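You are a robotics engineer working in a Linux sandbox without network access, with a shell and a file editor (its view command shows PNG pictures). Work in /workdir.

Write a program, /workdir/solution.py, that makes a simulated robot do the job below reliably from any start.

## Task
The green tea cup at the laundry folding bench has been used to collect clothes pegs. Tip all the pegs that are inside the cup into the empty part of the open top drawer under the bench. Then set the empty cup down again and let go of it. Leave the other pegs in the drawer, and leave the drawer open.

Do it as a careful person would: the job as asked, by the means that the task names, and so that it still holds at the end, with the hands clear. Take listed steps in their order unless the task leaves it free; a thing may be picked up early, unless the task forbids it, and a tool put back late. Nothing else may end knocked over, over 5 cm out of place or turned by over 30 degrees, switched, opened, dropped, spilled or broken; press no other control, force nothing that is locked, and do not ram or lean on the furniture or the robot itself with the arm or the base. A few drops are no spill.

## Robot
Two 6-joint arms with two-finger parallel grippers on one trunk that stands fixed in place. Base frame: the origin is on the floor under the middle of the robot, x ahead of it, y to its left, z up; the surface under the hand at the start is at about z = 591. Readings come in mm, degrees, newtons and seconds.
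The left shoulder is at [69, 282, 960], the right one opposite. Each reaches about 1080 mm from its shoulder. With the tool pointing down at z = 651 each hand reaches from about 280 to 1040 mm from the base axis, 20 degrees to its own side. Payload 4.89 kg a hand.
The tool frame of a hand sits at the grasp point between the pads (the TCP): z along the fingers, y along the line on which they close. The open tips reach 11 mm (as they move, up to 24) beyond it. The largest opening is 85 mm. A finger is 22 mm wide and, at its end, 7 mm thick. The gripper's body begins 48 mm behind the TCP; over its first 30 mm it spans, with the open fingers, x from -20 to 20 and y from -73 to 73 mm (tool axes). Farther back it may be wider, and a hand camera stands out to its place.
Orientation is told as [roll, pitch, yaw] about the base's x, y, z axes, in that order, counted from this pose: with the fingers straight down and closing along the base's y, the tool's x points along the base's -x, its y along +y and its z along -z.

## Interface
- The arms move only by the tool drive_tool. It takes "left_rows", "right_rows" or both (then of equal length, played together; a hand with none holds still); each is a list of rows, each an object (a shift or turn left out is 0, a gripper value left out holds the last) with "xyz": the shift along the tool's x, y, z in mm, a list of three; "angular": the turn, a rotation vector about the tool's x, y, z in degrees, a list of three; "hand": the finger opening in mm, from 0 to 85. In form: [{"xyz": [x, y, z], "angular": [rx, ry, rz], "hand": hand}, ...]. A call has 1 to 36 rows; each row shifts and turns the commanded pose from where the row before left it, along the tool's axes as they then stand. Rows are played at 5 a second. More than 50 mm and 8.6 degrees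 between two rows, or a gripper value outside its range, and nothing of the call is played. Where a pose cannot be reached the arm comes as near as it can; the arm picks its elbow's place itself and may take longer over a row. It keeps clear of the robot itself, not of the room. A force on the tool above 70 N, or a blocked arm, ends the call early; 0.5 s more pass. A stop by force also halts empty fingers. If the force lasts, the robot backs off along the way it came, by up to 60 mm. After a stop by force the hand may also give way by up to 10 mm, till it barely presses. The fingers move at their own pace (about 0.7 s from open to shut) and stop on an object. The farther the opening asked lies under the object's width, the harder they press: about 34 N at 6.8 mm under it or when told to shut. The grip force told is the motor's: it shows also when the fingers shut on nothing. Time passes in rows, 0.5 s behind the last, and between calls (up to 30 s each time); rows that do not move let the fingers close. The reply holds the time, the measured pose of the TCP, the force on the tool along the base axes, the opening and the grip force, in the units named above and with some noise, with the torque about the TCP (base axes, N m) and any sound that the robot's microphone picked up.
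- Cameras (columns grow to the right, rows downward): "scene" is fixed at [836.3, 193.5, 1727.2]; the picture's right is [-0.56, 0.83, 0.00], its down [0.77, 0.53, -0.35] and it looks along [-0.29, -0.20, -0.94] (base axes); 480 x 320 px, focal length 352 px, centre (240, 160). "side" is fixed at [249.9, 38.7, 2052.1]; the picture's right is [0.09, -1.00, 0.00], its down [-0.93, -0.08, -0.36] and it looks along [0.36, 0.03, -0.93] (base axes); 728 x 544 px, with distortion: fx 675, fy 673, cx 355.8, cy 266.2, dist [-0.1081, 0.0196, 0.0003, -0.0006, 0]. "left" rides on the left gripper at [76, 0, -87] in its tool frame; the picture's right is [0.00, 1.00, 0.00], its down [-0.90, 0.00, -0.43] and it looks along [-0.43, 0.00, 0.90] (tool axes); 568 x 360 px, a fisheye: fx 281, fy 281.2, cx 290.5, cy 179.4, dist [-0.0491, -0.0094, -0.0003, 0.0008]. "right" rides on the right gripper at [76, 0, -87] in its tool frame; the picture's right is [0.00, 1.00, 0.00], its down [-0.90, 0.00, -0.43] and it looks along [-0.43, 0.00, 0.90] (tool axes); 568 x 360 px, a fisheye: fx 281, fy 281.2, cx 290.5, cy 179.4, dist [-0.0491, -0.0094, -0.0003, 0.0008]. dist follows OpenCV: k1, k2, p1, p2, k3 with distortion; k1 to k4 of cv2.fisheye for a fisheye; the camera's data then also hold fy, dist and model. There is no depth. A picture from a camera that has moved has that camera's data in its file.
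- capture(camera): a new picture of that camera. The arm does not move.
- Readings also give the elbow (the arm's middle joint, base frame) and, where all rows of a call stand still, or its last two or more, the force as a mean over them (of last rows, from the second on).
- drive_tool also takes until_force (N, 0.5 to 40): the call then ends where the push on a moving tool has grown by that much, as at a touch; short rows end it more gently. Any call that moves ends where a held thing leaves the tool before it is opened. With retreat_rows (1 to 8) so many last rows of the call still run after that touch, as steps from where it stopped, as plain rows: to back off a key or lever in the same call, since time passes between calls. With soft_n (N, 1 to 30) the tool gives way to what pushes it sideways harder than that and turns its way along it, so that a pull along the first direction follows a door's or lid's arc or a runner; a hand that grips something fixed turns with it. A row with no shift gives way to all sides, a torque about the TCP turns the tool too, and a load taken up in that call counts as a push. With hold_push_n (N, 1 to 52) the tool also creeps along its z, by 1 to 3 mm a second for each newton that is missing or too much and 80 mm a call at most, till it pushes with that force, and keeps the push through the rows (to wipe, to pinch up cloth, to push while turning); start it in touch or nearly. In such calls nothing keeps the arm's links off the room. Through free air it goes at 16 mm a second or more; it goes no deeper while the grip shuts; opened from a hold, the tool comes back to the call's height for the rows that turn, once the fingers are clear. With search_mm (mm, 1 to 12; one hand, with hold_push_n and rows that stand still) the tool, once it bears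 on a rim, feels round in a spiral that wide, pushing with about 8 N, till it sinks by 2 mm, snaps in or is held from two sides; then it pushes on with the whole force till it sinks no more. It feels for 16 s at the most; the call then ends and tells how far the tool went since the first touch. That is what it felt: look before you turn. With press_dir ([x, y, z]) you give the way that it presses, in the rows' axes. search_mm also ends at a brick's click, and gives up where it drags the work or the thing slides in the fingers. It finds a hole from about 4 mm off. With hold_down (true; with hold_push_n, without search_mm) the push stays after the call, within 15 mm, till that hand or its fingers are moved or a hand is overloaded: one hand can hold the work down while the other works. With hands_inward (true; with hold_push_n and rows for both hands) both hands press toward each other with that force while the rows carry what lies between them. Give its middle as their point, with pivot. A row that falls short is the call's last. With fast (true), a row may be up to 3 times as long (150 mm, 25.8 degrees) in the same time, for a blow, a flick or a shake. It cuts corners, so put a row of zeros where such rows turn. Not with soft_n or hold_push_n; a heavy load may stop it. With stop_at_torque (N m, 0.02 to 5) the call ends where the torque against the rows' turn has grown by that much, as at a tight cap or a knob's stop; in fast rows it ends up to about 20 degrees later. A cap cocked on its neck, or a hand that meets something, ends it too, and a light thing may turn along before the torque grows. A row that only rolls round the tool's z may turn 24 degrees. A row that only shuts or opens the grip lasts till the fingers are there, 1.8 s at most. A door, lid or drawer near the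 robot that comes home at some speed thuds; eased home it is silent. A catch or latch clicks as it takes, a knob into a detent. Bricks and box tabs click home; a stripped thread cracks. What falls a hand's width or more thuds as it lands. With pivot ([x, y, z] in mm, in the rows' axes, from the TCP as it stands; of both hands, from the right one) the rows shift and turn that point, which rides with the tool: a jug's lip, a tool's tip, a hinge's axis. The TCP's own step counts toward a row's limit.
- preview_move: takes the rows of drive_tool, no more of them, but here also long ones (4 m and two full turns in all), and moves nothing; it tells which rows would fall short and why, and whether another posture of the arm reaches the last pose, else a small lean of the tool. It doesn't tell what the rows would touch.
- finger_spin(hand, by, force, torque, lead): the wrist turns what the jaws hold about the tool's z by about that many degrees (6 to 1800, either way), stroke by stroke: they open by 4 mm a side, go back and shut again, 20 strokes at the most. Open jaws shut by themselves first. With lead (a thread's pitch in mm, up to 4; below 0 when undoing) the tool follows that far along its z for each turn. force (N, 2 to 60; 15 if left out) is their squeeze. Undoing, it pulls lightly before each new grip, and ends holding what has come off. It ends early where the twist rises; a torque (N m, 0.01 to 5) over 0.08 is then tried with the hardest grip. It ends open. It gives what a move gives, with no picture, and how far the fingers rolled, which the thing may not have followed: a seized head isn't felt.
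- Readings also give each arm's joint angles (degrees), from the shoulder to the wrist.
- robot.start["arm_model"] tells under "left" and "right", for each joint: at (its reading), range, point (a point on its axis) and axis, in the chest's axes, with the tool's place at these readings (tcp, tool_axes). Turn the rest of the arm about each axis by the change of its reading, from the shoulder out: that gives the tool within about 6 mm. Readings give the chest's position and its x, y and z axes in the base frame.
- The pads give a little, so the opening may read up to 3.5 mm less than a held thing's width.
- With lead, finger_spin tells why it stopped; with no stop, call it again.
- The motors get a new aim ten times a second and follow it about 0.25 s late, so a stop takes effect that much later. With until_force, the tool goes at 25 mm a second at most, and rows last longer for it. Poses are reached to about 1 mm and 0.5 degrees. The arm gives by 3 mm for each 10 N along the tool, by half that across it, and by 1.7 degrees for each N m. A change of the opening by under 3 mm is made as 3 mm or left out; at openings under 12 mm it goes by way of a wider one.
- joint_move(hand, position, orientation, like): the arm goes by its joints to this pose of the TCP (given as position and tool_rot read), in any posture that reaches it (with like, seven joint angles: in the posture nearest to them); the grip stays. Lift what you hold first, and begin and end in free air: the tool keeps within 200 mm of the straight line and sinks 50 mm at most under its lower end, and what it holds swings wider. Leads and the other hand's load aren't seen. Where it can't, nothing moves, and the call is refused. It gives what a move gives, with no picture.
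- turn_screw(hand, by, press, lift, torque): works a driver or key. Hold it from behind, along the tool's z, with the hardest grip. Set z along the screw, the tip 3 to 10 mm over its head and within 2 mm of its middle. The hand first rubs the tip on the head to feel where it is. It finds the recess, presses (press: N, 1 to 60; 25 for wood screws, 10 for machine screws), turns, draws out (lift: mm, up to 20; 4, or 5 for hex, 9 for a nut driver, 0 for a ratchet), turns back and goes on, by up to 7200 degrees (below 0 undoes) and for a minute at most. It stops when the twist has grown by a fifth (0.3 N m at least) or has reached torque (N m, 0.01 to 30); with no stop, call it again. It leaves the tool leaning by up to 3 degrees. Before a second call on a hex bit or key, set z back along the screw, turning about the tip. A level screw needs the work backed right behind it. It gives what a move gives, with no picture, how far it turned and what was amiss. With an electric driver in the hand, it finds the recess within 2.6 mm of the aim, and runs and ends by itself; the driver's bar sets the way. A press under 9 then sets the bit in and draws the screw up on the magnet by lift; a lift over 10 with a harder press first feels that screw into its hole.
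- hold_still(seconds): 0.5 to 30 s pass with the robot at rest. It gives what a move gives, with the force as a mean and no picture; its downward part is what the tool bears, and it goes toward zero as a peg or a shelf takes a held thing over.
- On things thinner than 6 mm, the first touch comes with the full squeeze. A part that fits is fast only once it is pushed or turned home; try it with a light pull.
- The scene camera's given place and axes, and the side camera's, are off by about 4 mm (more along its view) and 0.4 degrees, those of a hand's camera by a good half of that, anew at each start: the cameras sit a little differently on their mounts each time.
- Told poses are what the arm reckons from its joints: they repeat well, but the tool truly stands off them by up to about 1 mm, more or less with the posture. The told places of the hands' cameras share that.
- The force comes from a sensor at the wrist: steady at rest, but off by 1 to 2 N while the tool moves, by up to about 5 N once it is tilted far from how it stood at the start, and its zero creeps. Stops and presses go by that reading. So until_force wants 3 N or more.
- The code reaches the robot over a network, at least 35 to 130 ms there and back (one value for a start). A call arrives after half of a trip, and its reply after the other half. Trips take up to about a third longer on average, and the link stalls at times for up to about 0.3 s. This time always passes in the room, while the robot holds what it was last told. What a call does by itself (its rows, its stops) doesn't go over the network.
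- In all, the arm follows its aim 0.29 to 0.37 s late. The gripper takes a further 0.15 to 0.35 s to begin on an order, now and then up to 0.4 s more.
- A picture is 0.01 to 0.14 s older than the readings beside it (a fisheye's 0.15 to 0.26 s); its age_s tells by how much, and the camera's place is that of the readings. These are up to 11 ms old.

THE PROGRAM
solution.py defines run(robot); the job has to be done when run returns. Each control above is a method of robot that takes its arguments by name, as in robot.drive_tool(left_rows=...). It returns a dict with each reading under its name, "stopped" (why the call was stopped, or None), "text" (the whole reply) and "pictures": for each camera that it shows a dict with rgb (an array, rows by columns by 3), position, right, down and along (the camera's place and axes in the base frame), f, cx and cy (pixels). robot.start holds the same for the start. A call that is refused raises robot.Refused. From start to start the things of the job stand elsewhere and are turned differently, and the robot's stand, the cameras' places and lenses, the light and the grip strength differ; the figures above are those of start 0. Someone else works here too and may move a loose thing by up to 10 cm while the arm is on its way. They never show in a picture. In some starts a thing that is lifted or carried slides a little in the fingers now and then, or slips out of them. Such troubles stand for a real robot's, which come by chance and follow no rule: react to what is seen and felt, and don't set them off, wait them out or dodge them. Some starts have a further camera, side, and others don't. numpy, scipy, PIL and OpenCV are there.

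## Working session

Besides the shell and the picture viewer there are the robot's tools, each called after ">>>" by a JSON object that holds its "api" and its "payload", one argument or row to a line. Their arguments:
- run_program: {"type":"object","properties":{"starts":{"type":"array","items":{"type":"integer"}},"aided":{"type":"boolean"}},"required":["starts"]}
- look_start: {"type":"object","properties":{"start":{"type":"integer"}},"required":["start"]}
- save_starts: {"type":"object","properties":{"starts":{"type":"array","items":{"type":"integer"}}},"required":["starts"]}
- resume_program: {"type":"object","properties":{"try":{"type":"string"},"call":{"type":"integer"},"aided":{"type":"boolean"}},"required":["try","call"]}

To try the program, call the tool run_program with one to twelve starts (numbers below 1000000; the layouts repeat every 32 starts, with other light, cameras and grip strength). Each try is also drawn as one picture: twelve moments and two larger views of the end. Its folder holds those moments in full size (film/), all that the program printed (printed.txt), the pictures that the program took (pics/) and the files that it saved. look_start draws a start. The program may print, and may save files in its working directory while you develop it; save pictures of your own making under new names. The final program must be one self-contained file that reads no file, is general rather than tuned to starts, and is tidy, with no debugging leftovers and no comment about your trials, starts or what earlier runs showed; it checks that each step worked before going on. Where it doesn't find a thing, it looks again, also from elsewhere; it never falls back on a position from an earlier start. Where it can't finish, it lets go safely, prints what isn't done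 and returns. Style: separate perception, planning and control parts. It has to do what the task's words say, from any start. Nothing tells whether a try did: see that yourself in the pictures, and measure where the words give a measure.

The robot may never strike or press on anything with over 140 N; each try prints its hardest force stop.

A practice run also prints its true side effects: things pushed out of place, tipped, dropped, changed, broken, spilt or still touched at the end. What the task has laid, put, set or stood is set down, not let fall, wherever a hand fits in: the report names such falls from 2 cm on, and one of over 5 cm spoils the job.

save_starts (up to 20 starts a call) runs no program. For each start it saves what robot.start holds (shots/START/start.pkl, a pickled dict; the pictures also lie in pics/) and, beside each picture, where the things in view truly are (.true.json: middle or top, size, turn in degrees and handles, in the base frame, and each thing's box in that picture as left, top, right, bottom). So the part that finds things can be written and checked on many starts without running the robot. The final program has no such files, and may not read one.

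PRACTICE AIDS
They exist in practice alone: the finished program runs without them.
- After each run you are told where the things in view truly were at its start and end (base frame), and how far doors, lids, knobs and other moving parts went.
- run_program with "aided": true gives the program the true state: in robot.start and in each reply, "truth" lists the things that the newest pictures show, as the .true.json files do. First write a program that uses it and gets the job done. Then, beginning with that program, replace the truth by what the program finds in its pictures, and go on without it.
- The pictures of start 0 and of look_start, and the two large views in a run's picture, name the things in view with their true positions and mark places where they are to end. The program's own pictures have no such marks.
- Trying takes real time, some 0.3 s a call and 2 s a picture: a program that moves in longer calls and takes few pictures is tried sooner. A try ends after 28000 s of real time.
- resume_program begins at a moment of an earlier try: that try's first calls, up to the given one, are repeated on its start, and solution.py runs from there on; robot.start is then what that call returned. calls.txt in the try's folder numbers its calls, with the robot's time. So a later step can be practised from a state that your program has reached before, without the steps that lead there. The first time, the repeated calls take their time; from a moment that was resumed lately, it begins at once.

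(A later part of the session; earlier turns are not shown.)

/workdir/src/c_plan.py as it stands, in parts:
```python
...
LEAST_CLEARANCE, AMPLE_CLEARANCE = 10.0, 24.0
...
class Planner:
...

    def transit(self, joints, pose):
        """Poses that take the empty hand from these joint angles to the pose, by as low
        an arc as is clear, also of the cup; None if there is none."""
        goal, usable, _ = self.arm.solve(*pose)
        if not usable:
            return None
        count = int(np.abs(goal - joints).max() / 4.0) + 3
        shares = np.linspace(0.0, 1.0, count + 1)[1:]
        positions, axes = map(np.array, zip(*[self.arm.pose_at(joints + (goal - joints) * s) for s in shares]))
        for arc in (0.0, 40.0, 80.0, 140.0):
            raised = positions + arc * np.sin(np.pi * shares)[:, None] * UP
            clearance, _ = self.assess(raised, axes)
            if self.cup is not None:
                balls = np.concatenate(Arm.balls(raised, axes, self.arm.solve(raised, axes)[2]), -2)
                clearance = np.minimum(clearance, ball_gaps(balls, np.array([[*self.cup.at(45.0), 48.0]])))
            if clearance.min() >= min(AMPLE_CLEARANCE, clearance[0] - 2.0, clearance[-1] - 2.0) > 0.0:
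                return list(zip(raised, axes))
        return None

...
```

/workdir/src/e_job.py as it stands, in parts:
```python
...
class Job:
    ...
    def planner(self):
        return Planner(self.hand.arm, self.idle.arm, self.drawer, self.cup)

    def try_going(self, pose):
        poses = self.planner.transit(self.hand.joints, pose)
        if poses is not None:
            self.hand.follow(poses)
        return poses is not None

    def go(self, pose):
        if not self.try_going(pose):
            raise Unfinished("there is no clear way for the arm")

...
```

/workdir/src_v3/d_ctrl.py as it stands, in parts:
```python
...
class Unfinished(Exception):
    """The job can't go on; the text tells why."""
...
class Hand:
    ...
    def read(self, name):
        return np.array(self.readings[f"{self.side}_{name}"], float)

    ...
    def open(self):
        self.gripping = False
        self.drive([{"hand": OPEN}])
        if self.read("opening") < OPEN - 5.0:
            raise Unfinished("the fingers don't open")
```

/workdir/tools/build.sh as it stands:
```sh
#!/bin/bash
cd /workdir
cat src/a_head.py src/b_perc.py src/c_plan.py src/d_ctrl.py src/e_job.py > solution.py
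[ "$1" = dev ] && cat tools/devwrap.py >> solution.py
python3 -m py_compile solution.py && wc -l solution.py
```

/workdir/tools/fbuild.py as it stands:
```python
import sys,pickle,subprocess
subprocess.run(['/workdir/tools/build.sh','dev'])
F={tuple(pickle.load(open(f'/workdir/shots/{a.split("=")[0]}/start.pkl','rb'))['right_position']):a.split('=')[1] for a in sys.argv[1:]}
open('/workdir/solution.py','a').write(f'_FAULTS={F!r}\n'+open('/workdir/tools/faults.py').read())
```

```bash
cd /workdir && cat tools/t49.py; echo ------; cat tools/t47.py; echo -----; cat tools/faults.py; echo -----; cat tools/devwrap.py; echo ----; cat tools/ends.py; ls runs | tail -30
```

```text
import sys,pickle; sys.path.insert(0,'tools'); import data
exec(open('src/a_head.py').read()+open('src/b_perc.py').read()+open('src/c_plan.py').read())
np.set_printoptions(precision=0,suppress=True,linewidth=220)
def setup(r):
    s=pickle.load(open(r+'/start.pkl','rb')); L=[l for l in open(r+'/log.txt') if l.startswith('fit_drawer')][-1].split()
    return Arm(s,'right'),Arm(s,'left'),Drawer(*map(float,L[1:5])),list(data.shots(r+'/0*_right.pkl'))[-1]
A,O,d,sh=setup('runs/023_start22'); cup=Cup.around(np.array([847.4,-57,884.5]),UP); P=Planner(A,O,d,cup)
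print(station_of(sh['pose'])); joints=A.solve(*sh['pose'])[0]; pose=poses_of(moved(np.array([846,-56.5,891.5,-20,24]),*LOOK)); goal=A.solve(*pose)[0]; print(joints,goal)
shares=np.linspace(0,1,15)[1:]; pos,ax=map(np.array,zip(*[A.pose_at(joints+(goal-joints)*s) for s in shares]))
print(P.assess(pos,ax)[0], ball_gaps(np.concatenate(Arm.balls(pos,ax,A.solve(pos,ax)[2]),-2),np.array([[*cup.at(45.),48.]])), pos[:,2])
A,O,d,sh=setup('runs/023_start13'); c=Cup.around(np.array([816.9,11.3,886]),unit(np.array([-35.2,93.3,7]))); P=Planner(A,O,d,c); print(A.base)
r=Planner(A,O,d,Cup(np.array([1008,-47,872.]),UP)).route((-272,5)); hold=r.hold
for pitch in (hold.pitch,20,12):
  for rt in (24,0):
    grip=placing(hold.cup_at().middle,c.middle,110.7,pitch+86); top=grip+[0,0,45,0,-rt]
    st=np.array([moved(grip,*LOOK),moved(grip,*NEAR),moved(grip,up=10),top]); cl,j=P.assess(*poses_of(st))
    print(pitch,cl,'elbow',j[:,2],'fold',j[:,4],'roll',j[:,5],[round(P.carry(top,r.tip.down[0],hold,lw)[1]) for lw in (0,1)])
------
# is there a rescue for a cup lying anywhere along the carry, with its mouth any way?
import sys,time,os,pickle; sys.path.insert(0,'tools'); sys.path.insert(0,'/workdir')
from cam import load,truth,frame
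exec(open('src/a_head.py').read()+open('src/b_perc.py').read()+open('src/c_plan.py').read())
for i in map(int,sys.argv[1:]):
    s=load(i); o,B=frame(i); p=o+28*B[:,0]; d=Drawer(p[0],p[1],np.degrees(np.arctan2(B[1,0],B[0,0])),274.)
    cup=Cup(np.array(truth(i)['tea cup']['centre'])-39*UP,UP); A,O=Arm(s,'right'),Arm(s,'left')
    r=Planner(A,O,d,cup).route((-272,5)); line='%2d'%i
    for name,pt in (('mat',d.from_base(cup.foot)+[-30,20,32]),('bench',[330,-170,882]),('edge',[290,-140,882]),('drawer',[140,-130,623]),('front',[80,-130,623]),('back',[220,-130,623])):
        line+=' '+name+' '
        for h in range(0,360,30):
            c=Cup.around(d.to_base(pt),turn((h+d.yaw)*UP)@turn([0,86.,0])@UP); P=Planner(A,O,d,c); q=P.rescue(r)
            if q is None: line+='.'; continue
            st=P.drawer_lookouts()[0]
            line+='#' if P.transit(A.solve(*poses_of(st))[0],poses_of(moved(q.grip,*LOOK))) else 't'
    print(line,flush=True)
-----

# ---- fault injection (development only)
_run2 = run
def _nth(owner, name, when, act):
    get = (lambda: owner[name]) if isinstance(owner, dict) else (lambda: getattr(owner, name))
    inner = get(); n = [0]
    def outer(*a, **k):
        n[0] += 1
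        return act(inner, a, k) if n[0] in when else inner(*a, **k)
    if isinstance(owner, dict): owner[name] = outer
    else: setattr(owner, name, outer)
def _slip(hand):
    hand.readings = hand.robot.drive_tool(**{hand.side + '_rows': [{'hand': 85.0}]})
    hand.drive([{'hand': 0.0}])
def _shifted(d):
    def act(f, a, k):
        r = f(*a, **k); job = a[0]
        job.cup = Cup(job.cup.foot + job.drawer.axes @ np.array([*d, 0.0]), UP); return r
    return act
def _inject(name, robot):
    for f in name.split('+'):
        if f == 'noside': robot.start['pictures'].pop('side', None)
        if f == 'nocup': _nth(_g, 'search_cup', {1, 2}, lambda f, a, k: None)
        if f == 'nodrawer': _nth(_g, 'fit_drawer', {1, 2}, lambda f, a, k: (f(*a, **k)[0], np.zeros(len(a[0]))))
        if f == 'nostretch': _nth(_g, 'empty_stretch', set(range(1, 3)), lambda f, a, k: (0.0, 0.0))
        if f == 'nostretchR':
            def act(f, a, k):
                return f(*a, **k)[:0] if a[0].arm.base[1] < 0 else f(*a, **k)[:1]
            _nth(Planner, 'drawer_lookouts', {1, 2}, act)
        if f.startswith('off'): _nth(Job, 'find_empty_part', {1}, _shifted(eval(f[3:])))
        if f.startswith('late'):   # the far look is wrong, as if the cup were moved after it
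            d = eval(f[4:])
            def act(f, a, k):
                c = f(*a, **k); return c and Cup(c.foot + a[1].axes @ np.array([*d, 0.0]), UP)
            _nth(Job, 'find_empty_part', {1}, _shifted(d)); _nth(_g, 'measure_cup', {1}, act)
        if f == 'sliplift':
            def act(f, a, k):
                j = a[0]; assert any(j.reach_round_cup() for _ in range(3)); j.hold, j.stood = j.route.hold, False
                j.hand.close(); j.hand.travel([moved(j.hand.station, up=22.0)], 10.0)
                j.hand.readings = j.robot.drive_tool(right_rows=[{'hand': 85.0}]); j.hand.travel([moved(j.hand.station, up=13.0)], 10.0)
            _nth(Job, 'take_cup', {1}, act)
        if f == 'slipback':
            def act(f, a, k):
                f(*a, **k); j = a[0]
                j.hand.readings = j.robot.drive_tool(right_rows=[{'hand': 85.0}]); j.hand.drive([REST])
            _nth(Job, 'carry_back', {1}, act)
        if f == 'slipdrawer':
            def act(f, a, k):
                j = a[0]; j.hand.travel(j.route.carry[1:]); j.hand.travel(j.route.tip.down); _slip(j.hand)
            _nth(Job, 'carry_over', {1}, act)
        if f == 'slipcarry':
            def act(f, a, k):
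                j = a[0]; j.hand.travel(between(j.route.carry)[:2]); _slip(j.hand)
            _nth(Job, 'carry_over', {1}, act)
        if f.startswith('drop'):
            def act(f, a, k, share=float(f[4:])):
                j = a[0]; h = j.hand; drive = h.drive
                n = int(round(share * len(between(j.route.carry[:2]))))
                def dropping(rows, **o):
                    rows[max(n - 2, 0)]['hand'] = 85.0
                    h.drive = drive
                    return drive(rows[:n + 2], **o)
                h.drive = dropping
                h.travel(j.route.carry[1:])
            _nth(Job, 'carry_over', {1}, act)
        if f == 'sliptilt':
            def act(f, a, k): _slip(a[0].hand)
            _nth(Job, 'sees_pegs', {1}, act)
        if f == 'pegs': _nth(_g, 'shows_pegs', {1, 2}, lambda f, a, k: True)
        if f == 'stuck':
            def act(f, a, k): raise Unfinished('injected')
            _nth(Job, 'sees_pegs', {1}, act)
def run(robot):
    key = tuple(robot.start['right_position'])
    name = next((v for k, v in _FAULTS.items() if norm(np.subtract(k, key)) < 1.0), '')
    print('FAULT', name); _inject(name, robot)
    _run2(robot)
-----


import pickle as _pickle
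_run = run
_f = None
def _log(*a):
    print(*a, file=_f, flush=True)
class _Log:
    def __init__(s, r):
        s._r, s.start, s.Refused, s.n, s.last = r, r.start, r.Refused, 0, r.start
        _pickle.dump(r.start, open('start.pkl', 'wb'))
    def __getattr__(s, name):
        f = getattr(s._r, name)
        def call(**k):
            t = f(**k); s.n += 1
            if name == 'capture':
                _pickle.dump({'cam': k['camera'], 'reply': t, 'readings': {a: b for a, b in s.last.items() if a not in ('pictures',)}}, open(f'{s.n:03d}_{k["camera"]}.pkl', 'wb'))
                _log(f'  [{s.n}] capture', k['camera'], [(x['centre'], x.get('tilt')) for x in t.get('truth', []) if x['name'] in ('tea cup',)])
            elif 'time' in t:
                s.last = t; sd = 'left' if 'left_rows' in k else 'right'
                _log(f'  [{s.n}] {name} t={t["time"]}', len(k.get(sd + '_rows', [])), sd, t[sd + '_position'], 'F', t[sd + '_contact_force'], 'open', t[sd + '_opening'], t[sd + '_grip_force'], t['stopped'] or '', [l for l in t['text'].split('\n') if 'heard' in l.lower() or 'out of reach' in l.lower()] or '')
            return t
        return call
_notes = []
def _trace(owner, name, show):
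    inner = owner[name] if isinstance(owner, dict) else getattr(owner, name)
    def outer(*a, **k):
        r = inner(*a, **k)
        text = show(r, a)
        if text is not None: _log(name, text)
        return r
    if isinstance(owner, dict): owner[name] = outer
    else: setattr(owner, name, outer)
def _note(t, r): _notes.append(t); return r
_g = globals()
_trace(_g, 'fit_drawer', lambda r, a: f'{r[0].x:.0f} {r[0].y:.0f} {r[0].yaw:.1f} {r[0].gap:.0f} {r[1]}')
_trace(_g, 'search_cup', lambda r, a: r and f'{r.middle} {r.axis*100}')
_trace(_g, 'fit_cup', lambda r, a: f'{r[0].middle} {r[0].axis*100} {np.round(r[1] * 100)}')
_trace(_g, 'measure_hold', lambda r, a: _note('?' if r is None else f'{r.pitch:.0f}/{r.height:.0f}', r and f'pitch {r.pitch:.1f} height {r.height:.1f} ahead {r.ahead:.1f}') or 'None')
_trace(_g, 'shows_pegs', lambda r, a: _note('PEGS' if r else 'empty', r))
_trace(_g, 'empty_stretch', lambda r, a: np.array(r))
_trace(Planner, 'route', lambda r, a: 'None' if r is None else f'pitch {r.hold.pitch} grip {r.grip} carry {len(r.carry)} tip {r.tip.down[0]} {len(r.tip.tilt)} clear {r.tip.clearance:.0f}')
_trace(Planner, 'rescue', lambda r, a: _note('norescue' if r is None else 'rescue', 'None' if r is None else f'grip {r.grip} carry {len(r.carry)}'))
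_trace(Job, 'reach_round_cup', lambda r, a: _note('grip' if r else 'RELOOK', r))
_trace(Job, 'sits_well', lambda r, a: r if r else _note('REGRIP', r))
_trace(Job, 'change_hands', lambda r, a: _note('CHANGE', 'done'))
def run(robot):
    global _f
    _f = open('log.txt', 'w'); _notes.clear()
    np.set_printoptions(precision=1, suppress=True, linewidth=200)
    r = _Log(robot)
    _run(r)
    print(' '.join(_notes), r.last['time'])
----
# for each run: the cup's inside before, the cup's inside after, the drawer after
import sys,glob,json,numpy as np
from PIL import Image,ImageDraw
runs=sys.argv[1:]; n=3; W=420;H=150
m=Image.new('RGB',(n*W,H*((len(runs)+n-1)//n)))
for i,r in enumerate(runs):
    fs=sorted(glob.glob(r+'/pics/*_right.png'))[1:]
    a=Image.open(fs[4]).crop((170,130,410,360)).resize((130,H-10)); b=Image.open(fs[-3]).crop((170,130,410,360)).resize((130,H-10))
    c=Image.open(fs[-1]).crop((190,20,390,230)).resize((155,H-10))
    x,y=(i%n)*W,(i//n)*H
    for im,dx in ((a,0),(b,130),(c,260)): m.paste(im.point(lambda v:min(255,int(255*(v/255)**0.65))),(x+dx,y+10))
    ImageDraw.Draw(m).text((x,y),r.split('_')[-1],fill='yellow')
m.save('v/ends.png')
020_start426
020_start427
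020_start428
020_start429
020_start430
020_start431
021_start0
021_start1
021_start11
021_start13
021_start17
021_start2
021_start22
021_start4
021_start6
021_start8
022_start1
022_start11
022_start13
022_start17
022_start22
022_start4
022_start6
022_start8
023_start11
023_start13
023_start17
023_start22
023_start4
023_start6
```

```bash
cd /workdir && OMP_NUM_THREADS=1 python3 tools/t49.py; cat runs/023_start13/log.txt | tail -30; cat runs/023_start13/printed.txt
```

```text
[ 766.  -73. 1070.  -30.   70.]
[  21.   35.   60.  108.  106. -131.] [  33.   47.   85.  186.  137. -151.]
[71. 70. 68. 67. 66. 60. 47. 36. 28. 23. 17. 18. 25. 37.] [111. 100.  91.  84.  78.  71.  64.  59.  55.  54.  54.  57.  62.  70.] [1058. 1047. 1037. 1028. 1019. 1011. 1003.  996.  990.  984.  978.  973.  968.  963.]
[  60. -420.  960.]
28.0 [-1000. -1000.    22.    56.] elbow [-0. -0. 23. 29.] fold [114. 114. 114.  90.] roll [101. 100.  98.  91.] [-1000, 31]
28.0 [-1000. -1000.    22.    57.] elbow [-0. -0. 23. 16.] fold [114. 114. 114. 114.] roll [101. 100.  98.  98.] [-1000, 41]
20 [-1000. -1000.    22.    57.] elbow [-0. -0. 27. 31.] fold [106. 106. 106.  82.] roll [97. 96. 95. 88.] [-1000, 30]
20 [-1000. -1000.    22.    57.] elbow [-0. -0. 27. 21.] fold [106. 106. 106. 106.] roll [97. 96. 95. 95.] [-1000, 39]
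12 [-1000. -1000.    23.    58.] elbow [-0.  6. 30. 34.] fold [98. 98. 98. 74.] roll [94. 93. 93. 86.] [-1000, 29]
12 [-1000. -1000.    23.    58.] elbow [-0.  6. 30. 25.] fold [98. 98. 98. 98.] roll [94. 93. 93. 93.] [-1000, 36]
fit_drawer 451 -123 44.3 267 [0.6 0.6 0.5 0.1]
search_cup [1005.8  -38.4  904. ] [  0.   0. 100.]
  [1] drive_tool t=10.3 35 right [671.3, -139.0, 1050.1] F [0.0, -0.3, -0.4] open 85.3 0.1  
  [2] capture right [([1008.0, -47.0, 911.0], 0)]
fit_drawer 451 -129 45.3 273 [0.4 0.7 0.4 0.1 0.6]
empty_stretch [-272.    6.]
route pitch 28.0 grip [1004.3  -38.   911.   -16.    28. ] carry 3 tip [618.1 -70.8 976.8 -44.7  90. ] 7 clear 21
  [3] drive_tool t=17.1 22 right [906.2, -9.6, 989.6] F [-0.4, -0.9, 0.7] open 85.3 0.0  
  [4] capture right [([1008.0, -47.0, 911.0], 0)]
search_cup [1015.1  -48.3  904. ] [  0.   0. 100.]
fit_cup [1012.2  -48.3  909.7] [  0.   0. 100.] [73.]
route pitch 28.0 grip [1010.7  -47.9  916.7  -16.    28. ] carry 3 tip [618.1 -70.8 976.8 -44.7  90. ] 7 clear 21
  [5] drive_tool t=20.7 7 right [951.7, -31.3, 979.9] F [-0.6, -0.8, 0.3] open 85.3 0.1  
  [6] capture right [([1008.0, -47.0, 911.0], 0)]
fit_cup [1009.4  -47.5  911.7] [  0.   0. 100.] [77. 87.]
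  [7] drive_tool t=23.6 10 right [1007.4, -47.3, 919.1] F [-0.4, -1.2, 0.9] open 85.3 0.1  
  [8] capture right [([1008.0, -47.0, 911.0], 0)]
fit_cup [1008.8  -46.9  912.1] [  0.   0. 100.] [87.]
reach_round_cup True
  [9] drive_tool t=25.7 1 right [1007.3, -47.2, 919.1] F [-0.1, -0.8, 0.6] open 65.1 22.8  
  [10] drive_tool t=27.7 6 right [1007.7, -47.4, 954.0] F [0.0, -0.6, -0.9] open 65.1 22.8  
  [11] drive_tool t=30.4 10 right [795.5, -60.3, 954.4] F [0.0, -0.9, 0.7] open 85.3 0.3  
  [12] drive_tool t=31.4 1 right [795.7, -60.4, 954.6] F [-0.3, -0.6, 0.6] open 85.3 0.3  
  [13] drive_tool t=33.5 7 right [795.5, -60.4, 1069.6] F [-0.1, -0.2, -0.3] open 85.3 0.0  
  [14] capture right [([816.0, 13.0, 882.0], 83)]
search_cup [815.1  12.8 887. ] [ 49.9 -86.4   7. ]
fit_cup [816.9  11.3 886. ] [-35.2  93.3   7. ] [63.]
rescue None
FAULT drop1.0
Not done: the cup lies on its side, and there is no clear way to take it. The pegs may still be in the cup. It wasn't seen standing at the end.
grip norescue 33.5
```

```bash
cd /workdir && time OMP_NUM_THREADS=1 python3 tools/t47.py 0 4 13 22
```

```text
 0 mat ...#####.... bench ..########.. edge ..########.. drawer ..#.....###. front t#.........# back ............
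 4 mat ....####.... bench ..########.. edge .##########. drawer ..........#. front .#.......... back ............
13 mat ....###..... bench ..#######... edge ..########.. drawer ..t.......#. front .#.......... back ............
22 mat ...#####.... bench ..########.. edge .##########. drawer ..........#. front .#.......... back ............
real	0m18.796s
user	0m18.691s
sys	0m0.096s
```

```bash
cd /workdir && python3 - <<'EOF'
import re
p='src/c_plan.py'; s=open(p).read()
s=s.replace('''    def transit(self, joints, pose):
        """Poses that take the empty hand from these joint angles to the pose, by as low
        an arc as is clear, also of the cup; None if there is none."""''','''    def transit(self, joints, pose, margin):
        """Poses that take the empty hand from these joint angles to the pose, by as low
        an arc as is clear by the margin, also of the cup; None if there is none."""''')
s=s.replace("if clearance.min() >= min(AMPLE_CLEARANCE, clearance[0] - 2.0, clearance[-1] - 2.0) > 0.0:","if clearance.min() >= min(margin, clearance[0] - 2.0, clearance[-1] - 2.0) > 0.0:")
open(p,'w').write(s)
p='src/e_job.py'; s=open(p).read()
s=s.replace('''    def try_going(self, pose):
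        poses = self.planner.transit(self.hand.joints, pose)''','''    def try_going(self, pose, margin=AMPLE_CLEARANCE):
        poses = self.planner.transit(self.hand.joints, pose, margin)''')
s=s.replace('''        if not self.try_going(pose):
            raise Unfinished("there is no clear way for the arm")''','''        if not self.try_going(pose) and not self.try_going(pose, LEAST_CLEARANCE):
            raise Unfinished("there is no clear way for the arm")''')
open(p,'w').write(s)
EOF
sed -i 's/poses_of(moved(q.grip,\*LOOK)))/poses_of(moved(q.grip,*LOOK)),10.)/' tools/t47.py
python3 tools/fbuild.py 22=drop0.7 8=drop0.6 3=sliplift 5=slipback 7=drop2.5 9='late(25,-20)' 10=drop0.3 12=drop0.9; grep -n "transit" src/*.py; cat runs/023_start22/printed.txt
```

```text
1274 solution.py
src/c_plan.py:212:    def transit(self, joints, pose, margin):
src/e_job.py:24:        poses = self.planner.transit(self.hand.joints, pose, margin)
FAULT drop0.7
Not done: there is no clear way for the arm. The pegs may still be in the cup. It was seen standing.
grip 32.6
```

```bash
cd /workdir && sed -i 's/j.hold, j.stood = j.route.hold, False/j.hold, j.stood = j.route.hold, False; j.home = (j.cup, j.route)/' tools/faults.py && python3 tools/fbuild.py 22=drop0.7 8=drop0.6 3=sliplift 5=slipback 7=drop2.5 9='late(25,-20)' 10=drop0.3 12=drop0.9
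```

```text
1274 solution.py
```

>>> {"api": "run_program", "payload": {
  "starts": [22,8,3,5,7,9,10,12],
  "aided": true
}}

```text
start 22: the program ran to its end; ended at 111 s after 41 calls; force stops 0; side effects: none; picture: runs/024_start22/film.png
truly, at the start (base frame, mm): tea cup middle [967.0, -54.0, 911.0], turned -11.0 degrees; laundry chest top drawer middle [535.0, -45.0, 644.0], slid to 300.0 (shut 0.0, open 420.0); clothes peg middle [977.0, -56.0, 908.0], turned 71.0 degrees; clothes peg middle [975.0, -61.0, 908.0], turned 71.0 degrees; hand towel middle [729.0, 233.0, 853.0], its own corners [[705.0, 490.0, 854.0], [483.0, 287.0, 853.0], [751.0, -14.0, 854.0], [974.0, 190.0, 854.0]], 100% lying open
truly, at the end (base frame, mm): tea cup middle [964.0, -53.0, 911.0], turned -174.0 degrees; laundry chest top drawer middle [535.0, -45.0, 644.0], slid to 300.0 (shut 0.0, open 420.0); clothes peg middle [628.0, -192.0, 596.0], turned -136.0 degrees; clothes peg middle [631.0, -187.0, 597.0], turned -139.0 degrees; hand towel middle [729.0, 233.0, 853.0], its own corners [[705.0, 490.0, 854.0], [483.0, 287.0, 853.0], [751.0, -14.0, 854.0], [974.0, 190.0, 854.0]], 100% lying open
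truly, parts that move: laundry chest top drawer slides from 0 (shut) to 420 (open) mm: 300 at the start, 300 to 300 on the way, 300 at the end; clothes peg jaw turns from 0 (shut) to 17 (open) degrees: 5.7 at the start, 5.7 to 5.7 on the way, 5.7 at the end; clothes peg jaw turns from 0 (shut) to 17 (open) degrees: 5.6 at the start, 5.6 to 5.6 on the way, 5.6 at the end; iron heat dial turns from 0 (shut) to 270 (open) degrees: 0 at the start, 0 to 0 on the way, 0 at the end; clothes peg jaw turns from 0 (shut) to 17 (open) degrees: 5.7 at the start, 5.7 to 5.7 on the way, 5.7 at the end; clothes peg jaw turns from 0 (shut) to 17 (open) degrees: 5.6 at the start, 5.6 to 5.6 on the way, 5.6 at the end; clothes peg jaw turns from 0 (shut) to 17 (open) degrees: 5.8 at the start, 5.8 to 5.8 on the way, 5.8 at the end; clothes peg jaw turns from 0 (shut) to 17 (open) degrees: 5.6 at the start, 5.6 to 5.6 on the way, 5.6 at the end
FAULT drop0.7
Done: the pegs are in the drawer and the empty cup stands on the bench.
grip rescue rescue grip 30/49 31/53 empty 33/47 empty 34/45 110.5

start 8: the program ran to its end; ended at 114 s after 43 calls; force stops 0; side effects: none; picture: runs/024_start8/film.png
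truly, at the start (base frame, mm): tea cup middle [914.0, -29.0, 911.0], turned -35.0 degrees; laundry chest top drawer middle [535.0, 25.0, 644.0], slid to 300.0 (shut 0.0, open 420.0); clothes peg middle [910.0, -32.0, 908.0], turned -32.0 degrees; clothes peg middle [906.0, -29.0, 908.0], turned -32.0 degrees; hand towel middle [729.0, 303.0, 853.0], its own corners [[705.0, 561.0, 854.0], [483.0, 358.0, 853.0], [751.0, 57.0, 854.0], [974.0, 261.0, 854.0]], 100% lying open
truly, at the end (base frame, mm): tea cup middle [917.0, -28.0, 911.0], turned 99.0 degrees; laundry chest top drawer middle [535.0, 25.0, 644.0], slid to 300.0 (shut 0.0, open 420.0); clothes peg middle [631.0, -70.0, 623.0], turned 104.0 degrees; clothes peg middle [632.0, -75.0, 623.0], turned 104.0 degrees; hand towel middle [729.0, 303.0, 853.0], its own corners [[705.0, 561.0, 854.0], [483.0, 358.0, 853.0], [751.0, 57.0, 854.0], [974.0, 261.0, 854.0]], 100% lying open; clothes peg jaw middle [630.0, -67.0, 620.0], turned to 5.7 degrees (shut 0.0, open 17.0); clothes peg jaw middle [629.0, -61.0, 620.0], turned to 5.2 degrees (shut 0.0, open 17.0)
truly, parts that move: laundry chest top drawer slides from 0 (shut) to 420 (open) mm: 300 at the start, 300 to 300 on the way, 300 at the end; clothes peg jaw turns from 0 (shut) to 17 (open) degrees: 5.8 at the start, 5.8 to 5.8 on the way, 5.8 at the end; clothes peg jaw turns from 0 (shut) to 17 (open) degrees: 5.7 at the start, 5.6 to 5.7 on the way, 5.6 at the end; clothes peg jaw turns from 0 (shut) to 17 (open) degrees: 5.7 at the start, 5.7 to 5.7 on the way, 5.7 at the end; clothes peg jaw turns from 0 (shut) to 17 (open) degrees: 5.7 at the start, 5.7 to 5.7 on the way, 5.7 at the end; clothes peg jaw turns from 0 (shut) to 17 (open)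 degrees: 5.6 at the start, 5.6 to 5.6 on the way, 5.6 at the end; clothes peg jaw turns from 0 (shut) to 17 (open) degrees: 5.6 at the start, 5.6 to 5.6 on the way, 5.6 at the end; clothes peg jaw turns from 0 (shut) to 17 (open) degrees: 5.7 at the start, 5.7 to 5.7 on the way, 5.7 at the end
FAULT drop0.6
Done: the pegs are in the drawer and the empty cup stands on the bench.
grip rescue rescue grip 25/47 25/48 empty 25/47 empty 25/46 114.1

start 3: the program ran to its end; ended at 129 s after 59 calls; force stops 0; side effects: none; picture: runs/024_start3/film.png
truly, at the start (base frame, mm): tea cup middle [906.0, -40.0, 911.0], turned 177.0 degrees; laundry chest top drawer middle [535.0, 25.0, 644.0], slid to 300.0 (shut 0.0, open 420.0); clothes peg middle [916.0, -34.0, 908.0], turned -171.0 degrees; clothes peg middle [920.0, -33.0, 907.0], turned -171.0 degrees; hand towel middle [729.0, 303.0, 853.0], its own corners [[705.0, 561.0, 854.0], [483.0, 358.0, 853.0], [751.0, 57.0, 854.0], [974.0, 261.0, 854.0]], 100% lying open; clothes peg jaw middle [907.0, -35.0, 911.0], turned to 5.7 degrees (shut 0.0, open 17.0); clothes peg jaw middle [912.0, -34.0, 910.0], turned to 5.8 degrees (shut 0.0, open 17.0)
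truly, at the end (base frame, mm): tea cup middle [797.0, -37.0, 889.0], turned -158.0 degrees; laundry chest top drawer middle [535.0, 25.0, 644.0], slid to 300.0 (shut 0.0, open 420.0); clothes peg middle [805.0, -37.0, 885.0], turned -129.0 degrees; clothes peg middle [808.0, -33.0, 886.0], turned -128.0 degrees; clothes peg jaw middle [802.0, -40.0, 886.0], turned to 6.2 degrees (shut 0.0, open 17.0); clothes peg jaw middle [799.0, -44.0, 885.0], turned to 6.0 degrees (shut 0.0, open 17.0); hand towel middle [729.0, 303.0, 853.0], its own corners [[705.0, 561.0, 854.0], [483.0, 358.0, 853.0], [751.0, 57.0, 854.0], [974.0, 261.0, 854.0]], 100% lying open; handkerchief middle [1122.0, -120.0, 873.0], its own corners [[1313.0, -112.0, 873.0], [1122.0, 64.0, 874.0], [941.0, -126.0, 873.0], [1132.0, -303.0, 874.0]], 100% lying open; ironing pad middle [1124.0, -120.0, 861.0], turned 135.0 degrees
truly, parts that move: laundry chest top drawer slides from 0 (shut) to 420 (open) mm: 300 at the start, 300 to 300 on the way, 300 at the end; clothes peg jaw turns from 0 (shut) to 17 (open) degrees: 5.7 at the start, 5.7 to 5.7 on the way, 5.7 at the end; clothes peg jaw turns from 0 (shut) to 17 (open) degrees: 5.8 at the start, 5.8 to 5.8 on the way, 5.8 at the end; clothes peg jaw turns from 0 (shut) to 17 (open) degrees: -0 at the start, -0 to -0 on the way, -0 at the end; clothes peg jaw turns from 0 (shut) to 17 (open) degrees: 5.7 at the start, 5.7 to 5.7 on the way, 5.7 at the end; clothes peg jaw turns from 0 (shut) to 17 (open) degrees: 5.8 at the start, 5.8 to 5.8 on the way, 5.8 at the end; clothes peg jaw turns from 0 (shut) to 17 (open) degrees: 5.7 at the start, 5.7 to 5.7 on the way, 5.7 at the end; clothes peg jaw turns from 0 (shut) to 17 (open) degrees: 5.8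 at the start, 5.8 to 5.8 on the way, 5.8 at the end
FAULT sliplift
Not done: the fingers can't be brought round the cup. The pegs may still be in the cup. It was seen standing.
grip grip 22/47 RELOOK rescue rescue RELOOK rescue rescue RELOOK rescue rescue RELOOK rescue rescue RELOOK rescue rescue RELOOK 128.9

start 5: the program ran to its end; ended at 70 s after 28 calls; force stops 0; side effects: none; picture: runs/024_start5/film.png
truly, at the start (base frame, mm): tea cup middle [921.0, -58.0, 911.0], turned -167.0 degrees; laundry chest top drawer middle [535.0, 25.0, 644.0], slid to 300.0 (shut 0.0, open 420.0); clothes peg middle [921.0, -48.0, 908.0], turned -125.0 degrees; clothes peg middle [924.0, -44.0, 908.0], turned -125.0 degrees; hand towel middle [729.0, 303.0, 853.0], its own corners [[705.0, 561.0, 854.0], [483.0, 358.0, 853.0], [751.0, 57.0, 854.0], [974.0, 261.0, 854.0]], 100% lying open
truly, at the end (base frame, mm): tea cup middle [924.0, -64.0, 911.0], turned -170.0 degrees; laundry chest top drawer middle [535.0, 25.0, 644.0], slid to 300.0 (shut 0.0, open 420.0); clothes peg middle [605.0, -90.0, 596.0], turned -118.0 degrees; clothes peg middle [607.0, -86.0, 596.0], turned -116.0 degrees; hand towel middle [729.0, 303.0, 853.0], its own corners [[705.0, 561.0, 854.0], [483.0, 358.0, 853.0], [751.0, 57.0, 854.0], [974.0, 261.0, 854.0]], 100% lying open
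truly, parts that move: laundry chest top drawer slides from 0 (shut) to 420 (open) mm: 300 at the start, 300 to 300 on the way, 300 at the end; clothes peg jaw turns from 0 (shut) to 17 (open) degrees: 5.6 at the start, 5.6 to 5.6 on the way, 5.6 at the end; clothes peg jaw turns from 0 (shut) to 17 (open) degrees: 5.7 at the start, 5.7 to 5.7 on the way, 5.7 at the end; clothes peg jaw turns from 0 (shut) to 17 (open) degrees: 5.6 at the start, 5.6 to 5.6 on the way, 5.6 at the end; clothes peg jaw turns from 0 (shut) to 17 (open) degrees: 5.7 at the start, 5.7 to 5.7 on the way, 5.7 at the end; clothes peg jaw turns from 0 (shut) to 17 (open) degrees: 5.6 at the start, 5.6 to 5.6 on the way, 5.6 at the end; clothes peg jaw turns from 0 (shut) to 17 (open) degrees: 5.7 at the start, 5.7 to 5.7 on the way, 5.7 at the end; clothes peg jaw turns from 0 (shut) to 17 (open) degrees: 5.7 at the start, 5.7 to 5.7 on the way, 5.7 at the end
FAULT slipback
Done: the pegs are in the drawer and the empty cup stands on the bench.
grip 24/45 26/43 25/45 empty 29/42 empty 33/41 70.1

start 7: the program ran to its end; ended at 39 s after 16 calls; force stops 0; side effects: none; picture: runs/024_start7/film.png
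truly, at the start (base frame, mm): tea cup middle [897.0, -137.0, 911.0], turned -94.0 degrees; laundry chest top drawer middle [535.0, -45.0, 644.0], slid to 300.0 (shut 0.0, open 420.0); clothes peg middle [888.0, -134.0, 908.0], turned -52.0 degrees; clothes peg middle [884.0, -129.0, 908.0], turned -52.0 degrees; hand towel middle [729.0, 233.0, 853.0], its own corners [[705.0, 490.0, 854.0], [483.0, 287.0, 853.0], [751.0, -14.0, 854.0], [974.0, 190.0, 854.0]], 100% lying open
truly, at the end (base frame, mm): tea cup middle [470.0, -63.0, 635.0], turned -132.0 degrees; laundry chest top drawer middle [534.0, -45.0, 644.0], slid to 300.1 (shut 0.0, open 420.0); clothes peg middle [607.0, -121.0, 597.0], turned 158.0 degrees; clothes peg middle [607.0, -121.0, 593.0], turned 158.0 degrees; hand towel middle [729.0, 233.0, 853.0], its own corners [[705.0, 490.0, 854.0], [483.0, 287.0, 853.0], [751.0, -14.0, 854.0], [974.0, 190.0, 854.0]], 100% lying open; clothes peg jaw middle [606.0, -120.0, 606.0], turned to 5.7 degrees (shut 0.0, open 17.0)
truly, parts that move: laundry chest top drawer slides from 0 (shut) to 420 (open) mm: 300 at the start, 300 to 300.1 on the way, 300.1 at the end; clothes peg jaw turns from 0 (shut) to 17 (open) degrees: 5.7 at the start, 5.7 to 5.7 on the way, 5.7 at the end; clothes peg jaw turns from 0 (shut) to 17 (open) degrees: 5.6 at the start, 5.6 to 5.6 on the way, 5.6 at the end; clothes peg jaw turns from 0 (shut) to 17 (open) degrees: 5.7 at the start, 5.7 to 5.7 on the way, 5.7 at the end; clothes peg jaw turns from 0 (shut) to 17 (open) degrees: 5.6 at the start, 5.6 to 5.6 on the way, 5.6 at the end; clothes peg jaw turns from 0 (shut) to 17 (open) degrees: 5.7 at the start, 5.7 to 5.7 on the way, 5.7 at the end; clothes peg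 jaw turns from 0 (shut) to 17 (open) degrees: 5.8 at the start, 5.8 to 5.8 on the way, 5.8 at the end; clothes peg jaw turns from 0 (shut) to 17 (open) degrees: -0 at the start, -0 to -0 on the way, -0 at the end
FAULT drop2.5
Not done: the cup lies on its side, and there is no clear way to take it. The pegs may still be in the cup. It wasn't seen standing at the end.
grip norescue 38.8

start 9: the program ran to its end; ended at 30 s after 6 calls; force stops 0; side effects: none; picture: runs/024_start9/film.png
truly, at the start (base frame, mm): tea cup middle [1024.0, -27.0, 911.0], turned 68.0 degrees; laundry chest top drawer middle [605.0, 25.0, 644.0], slid to 300.0 (shut 0.0, open 420.0); clothes peg middle [1031.0, -21.0, 908.0], turned 145.0 degrees; clothes peg middle [1035.0, -24.0, 908.0], turned 145.0 degrees
truly, at the end (base frame, mm): tea cup middle [1024.0, -27.0, 911.0], turned 68.0 degrees; laundry chest top drawer middle [605.0, 25.0, 644.0], slid to 300.0 (shut 0.0, open 420.0); clothes peg middle [1031.0, -21.0, 908.0], turned 145.0 degrees; clothes peg middle [1035.0, -24.0, 908.0], turned 145.0 degrees; clothes peg jaw middle [1023.0, -15.0, 908.0], turned to 5.6 degrees (shut 0.0, open 17.0); clothes peg jaw middle [1028.0, -19.0, 908.0], turned to 5.7 degrees (shut 0.0, open 17.0); handkerchief middle [1193.0, -120.0, 873.0], its own corners [[1384.0, -112.0, 873.0], [1193.0, 64.0, 874.0], [1012.0, -126.0, 873.0], [1202.0, -303.0, 874.0]], 100% lying open; ironing pad middle [1195.0, -120.0, 861.0], turned 135.0 degrees; hand towel middle [800.0, 303.0, 853.0], its own corners [[776.0, 561.0, 854.0], [553.0, 358.0, 853.0], [822.0, 57.0, 854.0], [1044.0, 261.0, 854.0]], 100% lying open
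truly, parts that move: laundry chest top drawer slides from 0 (shut) to 420 (open) mm: 300 at the start, 300 to 300 on the way, 300 at the end; clothes peg jaw turns from 0 (shut) to 17 (open) degrees: 5.6 at the start, 5.6 to 5.6 on the way, 5.6 at the end; clothes peg jaw turns from 0 (shut) to 17 (open) degrees: 5.7 at the start, 5.7 to 5.7 on the way, 5.7 at the end
FAULT late(25,-20)
Not done: neither arm has a clear way to take the cup and tip it. The pegs may still be in the cup. It wasn't seen standing at the end.
 29.4

start 10: the program ran to its end; ended at 96 s after 41 calls; force stops 0; side effects: none; picture: runs/024_start10/film.png
truly, at the start (base frame, mm): tea cup middle [895.0, -62.0, 911.0], turned 42.0 degrees; laundry chest top drawer middle [535.0, 25.0, 644.0], slid to 300.0 (shut 0.0, open 420.0); clothes peg middle [898.0, -66.0, 908.0], turned 55.0 degrees; clothes peg middle [895.0, -71.0, 908.0], turned 55.0 degrees; hand towel middle [729.0, 303.0, 853.0], its own corners [[705.0, 561.0, 854.0], [483.0, 358.0, 853.0], [751.0, 57.0, 854.0], [974.0, 261.0, 854.0]], 100% lying open; clothes peg jaw middle [900.0, -64.0, 908.0], turned to 5.7 degrees (shut 0.0, open 17.0)
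truly, at the end (base frame, mm): tea cup middle [886.0, -62.0, 911.0], turned 50.0 degrees; laundry chest top drawer middle [535.0, 25.0, 644.0], slid to 300.0 (shut 0.0, open 420.0); clothes peg middle [664.0, -96.0, 596.0], turned 66.0 degrees; clothes peg middle [662.0, -100.0, 596.0], turned 68.0 degrees; hand towel middle [729.0, 303.0, 853.0], its own corners [[705.0, 561.0, 854.0], [483.0, 358.0, 853.0], [751.0, 57.0, 854.0], [974.0, 261.0, 854.0]], 100% lying open
truly, parts that move: laundry chest top drawer slides from 0 (shut) to 420 (open) mm: 300 at the start, 300 to 300 on the way, 300 at the end; clothes peg jaw turns from 0 (shut) to 17 (open) degrees: 5.7 at the start, 5.7 to 5.7 on the way, 5.7 at the end; clothes peg jaw turns from 0 (shut) to 17 (open) degrees: 5.7 at the start, 5.7 to 5.7 on the way, 5.7 at the end; clothes peg jaw turns from 0 (shut) to 17 (open) degrees: 5.6 at the start, 5.6 to 5.6 on the way, 5.6 at the end; clothes peg jaw turns from 0 (shut) to 17 (open) degrees: 5.7 at the start, 5.7 to 5.7 on the way, 5.7 at the end; clothes peg jaw turns from 0 (shut) to 17 (open) degrees: 5.6 at the start, 5.6 to 5.6 on the way, 5.6 at the end; clothes peg jaw turns from 0 (shut) to 17 (open) degrees: 5.7 at the start, 5.7 to 5.7 on the way, 5.7 at the end; clothes peg jaw turns from 0 (shut) to 17 (open) degrees: 5.7 at the start, 5.7 to 5.7 on the way, 5.7 at the end
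FAULT drop0.3
Done: the pegs are in the drawer and the empty cup stands on the bench.
grip grip 18/46 18/47 16/48 empty 21/46 empty 22/45 95.9

start 12: the program ran to its end; ended at 40 s after 17 calls; force stops 0; side effects: yunomi tipped; picture: runs/024_start12/film.png
truly, at the start (base frame, mm): tea cup middle [923.0, -102.0, 911.0], turned -25.0 degrees; laundry chest top drawer middle [570.0, -10.0, 644.0], slid to 300.0 (shut 0.0, open 420.0); clothes peg middle [915.0, -107.0, 908.0], turned 2.0 degrees; hand towel middle [764.0, 268.0, 853.0], its own corners [[740.0, 526.0, 854.0], [518.0, 322.0, 853.0], [787.0, 22.0, 854.0], [1009.0, 225.0, 854.0]], 100% lying open
truly, at the end (base frame, mm): tea cup middle [667.0, -255.0, 621.0], turned -127.0 degrees; laundry chest top drawer middle [570.0, -10.0, 644.0], slid to 299.9 (shut 0.0, open 420.0); clothes peg middle [644.0, -34.0, 597.0], turned 79.0 degrees; clothes peg middle [643.0, -39.0, 596.0], turned 76.0 degrees; hand towel middle [764.0, 268.0, 853.0], its own corners [[740.0, 526.0, 854.0], [518.0, 322.0, 853.0], [787.0, 22.0, 854.0], [1009.0, 225.0, 854.0]], 100% lying open
truly, parts that move: laundry chest top drawer slides from 0 (shut) to 420 (open) mm: 300 at the start, 299.9 to 300 on the way, 299.9 at the end; clothes peg jaw turns from 0 (shut) to 17 (open) degrees: 5.6 at the start, 5.6 to 5.6 on the way, 5.6 at the end; clothes peg jaw turns from 0 (shut) to 17 (open) degrees: 5.7 at the start, 5.7 to 5.7 on the way, 5.7 at the end; clothes peg jaw turns from 0 (shut) to 17 (open) degrees: 5.6 at the start, 5.6 to 5.6 on the way, 5.6 at the end; clothes peg jaw turns from 0 (shut) to 17 (open) degrees: 5.7 at the start, 5.7 to 5.7 on the way, 5.7 at the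 end; clothes peg jaw turns from 0 (shut) to 17 (open) degrees: 5.6 at the start, 5.6 to 5.6 on the way, 5.6 at the end; clothes peg jaw turns from 0 (shut) to 17 (open) degrees: 5.7 at the start, 5.7 to 5.7 on the way, 5.7 at the end; clothes peg jaw turns from 0 (shut) to 17 (open) degrees: 5.6 at the start, 5.6 to 5.6 on the way, 5.6 at the end
FAULT drop0.9
Not done: the cup lies on its side, and there is no clear way to take it. The pegs may still be in the cup. It wasn't seen standing at the end.
grip norescue 40.2
```

```bash
cd /workdir && cat runs/024_start3/log.txt | cut -c1-220 | sed -n 1,75p; echo; cat runs/024_start9/log.txt | cut -c1-220
```

```text
fit_drawer 413 -88 44.4 271 [0.4 0.6 0.5 0.4]
search_cup [891.7 -37.5 904. ] [  0.   0. 100.]
  [1] drive_tool t=10.5 36 right [635.1, -101.1, 1050.0] F [0.0, 0.1, -0.2] open 85.0 0.0  
  [2] drive_tool t=11.7 2 right [635.1, -101.1, 1050.1] F [-0.2, -0.2, 0.4] open 85.0 0.1  
  [3] capture right [([906.0, -40.0, 911.0], 0)]
fit_drawer 418 -90 44.6 268 [0.3 0.4 0.5 0.5 0.5]
empty_stretch [-272.    2.]
route pitch 20.0 grip [890.2 -37.1 911.  -14.   20. ] carry 3 tip [565.  -58.3 976.8 -35.4  82. ] 7 clear 21
  [4] drive_tool t=19.8 28 right [785.1, -10.4, 975.6] F [-1.7, 0.1, 0.0] open 85.0 0.0  
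  [5] capture right [([906.0, -40.0, 911.0], 0)]
search_cup [918.  -41.8 904. ] [  0.   0. 100.]
fit_cup [909.7 -39.8 911.7] [  0.   0. 100.] [72.]
route pitch 24.0 grip [908.3 -39.2 918.7 -24.   24. ] carry 3 tip [580.3 -43.3 976.8 -35.4  86. ] 7 clear 21
  [6] drive_tool t=24.1 10 right [849.9, -13.8, 976.8] F [-1.2, -0.1, -0.1] open 85.0 0.0  
  [7] capture right [([906.0, -40.0, 911.0], 0)]
fit_cup [909.9 -40.2 912. ] [  0.   0. 100.] [72. 72.]
  [8] drive_tool t=27.0 10 right [908.9, -40.3, 919.5] F [-1.7, 0.0, -0.4] open 85.0 0.1  
  [9] capture right [([906.0, -40.0, 911.0], 0)]
fit_cup [909.7 -40.5 911.8] [  0.   0. 100.] [72.]
reach_round_cup True
  [10] drive_tool t=29.3 1 right [908.7, -40.2, 919.7] F [-1.8, 0.3, -0.3] open 65.5 42.2  
  [11] drive_tool t=31.0 5 right [908.9, -40.5, 941.2] F [-1.4, 0.2, -2.4] open 65.5 42.9  
  [12] drive_tool t=32.4 1 right [908.9, -40.5, 941.3] F [-1.0, 0.4, -0.9] open 85.0 0.0  
  [13] drive_tool t=33.9 4 right [909.0, -40.5, 954.3] F [-0.9, -0.3, -1.2] open 85.0 0.1  
  [14] drive_tool t=34.8 1 right [909.0, -40.5, 954.2] F [-1.0, -0.1, -0.9] open 85.0 0.1  
  [15] drive_tool t=37.3 9 right [908.5, -40.2, 1069.8] F [0.3, -0.2, -0.6] open 85.0 0.1  
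  [16] capture right [([908.0, -37.0, 911.0], 0)]
search_cup [912.4 -35.5 904. ] [  0.   0. 100.]
fit_cup [911.2 -34.  891.8] [  0.   0. 100.] [83.]
route pitch 24.0 grip [909.7 -33.7 898.8 -12.   24. ] carry 3 tip [580.3 -43.3 976.8 -35.4  86. ] 7 clear 21
  [17] drive_tool t=43.9 21 right [806.6, -12.1, 971.5] F [-1.7, 0.5, -0.1] open 85.0 0.0  
  [18] capture right [([908.0, -37.0, 911.0], 0)]
search_cup [918.6 -38.5 904. ] [  0.   0. 100.]
fit_cup [910.8 -37.1 912.2] [  0.   0. 100.] [72.]
route pitch 24.0 grip [909.4 -36.4 919.2 -24.   24. ] carry 3 tip [580.3 -43.3 976.8 -35.4  86. ] 7 clear 21
  [19] drive_tool t=48.0 9 right [851.2, -10.4, 977.3] F [-1.8, 0.0, -0.2] open 85.0 0.0  
  [20] capture right [([908.0, -37.0, 911.0], 0)]
fit_cup [910.  -37.2 913.2] [  0.   0. 100.] [73. 73.]
  [21] drive_tool t=50.9 10 right [908.1, -37.0, 920.0] F [-1.3, -0.2, -0.3] open 85.0 0.1  
  [22] capture right [([908.0, -37.0, 911.0], 0)]
fit_cup [911.7 -37.7 911.5] [  0.   0. 100.] [70.]
reach_round_cup True
  [23] drive_tool t=53.2 1 right [908.0, -37.0, 920.4] F [-1.5, -0.2, -0.1] open 65.5 42.7  
  [24] drive_tool t=55.1 6 right [908.5, -37.0, 955.0] F [-1.6, -0.6, -2.2] open 65.5 43.0  
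  [25] capture right [([908.0, -37.0, 946.0], 1)]
measure_hold pitch 22.4 height 47.1 ahead 2.8
sits_well True
  [26] drive_tool t=57.5 23 right [773.0, -39.0, 956.7] F [-0.9, -0.5, 0.1] open 14.3 0.2 stopped in row 7 (right hand): the held thing left the tool; the commanded pose is now the measured one 
  [27] hold_still t=58.6 0 right [773.1, -38.8, 956.7] F [-0.6, -0.2, -0.4] open 0.0 34.4  
  [28] drive_tool t=60.5 1 right [773.1, -38.8, 956.7] F [-0.3, -0.2, -0.6] open 85.0 0.0  
  [29] drive_tool t=62.9 8 right [772.8, -39.8, 1069.9] F [0.2, -0.3, -1.0] open 85.0 0.1  
  [30] capture right [([797.0, -37.0, 889.0], 0)]
search_cup [800.5 -36.2 904. ] [  0.   0. 100.]
fit_cup [802.  -36.8 879.7] [  0.   0. 100.] [80.]
route pitch 20.0 grip [800.5 -36.6 886.7 -10.   20. ] carry 3 tip [565.  -58.3 976.8 -35.4  82. ] 7 clear 21
  [31] drive_tool t=70.0 23 right [694.0, -17.2, 951.8] F [-1.6, 0.9, 0.2] open 85.0 0.1  
  [32] capture right [([797.0, -37.0, 889.0], 0)]
search_cup [813.6 -37.4 887. ] [ 96.4 -25.8   7. ]
fit_cup [821.8 -34.4 889.9] [-98.6 -15.3   7. ] [57.]
reach_round_cup False
rescue grip [ 815.   -35.4  891.9 -171.2  110. ] carry 3
  [33] drive_tool t=78.3 36 right [787.8, -24.6, 1019.4] F [-0.2, 0.5, 0.0] open 85.0 0.0  
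  [34] drive_tool t=81.2 11 right [776.3, -41.7, 1025.1] F [-0.2, -0.2, 0.1] open 85.0 0.1  
  [35] capture right [([797.0, -37.0, 889.0], 0)]
search_cup [814.6 -29.9 887. ] [-70.5 -70.5   7. ]
fit_cup [811.9 -33.5 885.4] [-80.8 -58.5   7. ] [60.]
rescue grip [ 806.3  -37.5  887.3 -144.1  110. ] carry 3
  [36] drive_tool t=84.6 12 right [786.8, -51.8, 982.6] F [-0.6, 0.3, 0.2] open 85.0 0.1  
  [37] capture right [([797.0, -37.0, 889.0], 0)]
fit_cup [812.8 -34.8 887.2] [-76.8 -63.7   7. ] [42. 42.]
reach_round_cup False
rescue grip [ 806.3  -37.5  887.3 -144.1  110. ] carry 3
  [38] drive_tool t=86.8 5 right [774.7, -59.7, 1020.6] F [0.0, 0.1, -0.2] open 85.0 0.1  
  [39] capture right [([797.0, -37.0, 889.0], 0)]
search_cup [804.2 -32.6 887. ] [70.5 70.5  7. ]

fit_drawer 488 -93 45.1 275 [0.7 0.3 0.3 0.8]
search_cup [1020.9  -26.8  904. ] [  0.   0. 100.]
  [1] drive_tool t=10.6 35 right [711.7, -101.8, 1050.0] F [0.0, -0.2, -0.2] open 85.1 0.0  
  [2] capture right [([1024.0, -27.0, 911.0], 0)]
fit_drawer 489 -91 45.1 269 [0.7 0.5 0.4 0.6 0.6]
empty_stretch [-272.    0.]
route pitch 28.0 grip [1051.5  -24.   911.    36.    28. ] carry 6 tip [671.3 -22.  976.8 -44.9  90. ] 7 clear 18
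  [3] drive_tool t=20.1 36 right [880.2, -73.2, 1004.7] F [-0.4, -0.7, 0.4] open 85.1 0.0  
  [4] drive_tool t=27.9 36 right [967.5, -82.2, 990.9] F [-0.2, -0.9, 1.0] open 85.1 0.1  
  [5] drive_tool t=29.4 4 right [969.8, -84.0, 989.9] F [0.3, -0.9, 1.1] open 85.1 0.0  
  [6] capture right [([1024.0, -27.0, 911.0], 0)]
search_cup [1031.4  -22.3  904. ] [  0.   0. 100.]
fit_cup [1027.9  -25.6  909.7] [  0.   0. 100.] [97.]
route None
route None
```

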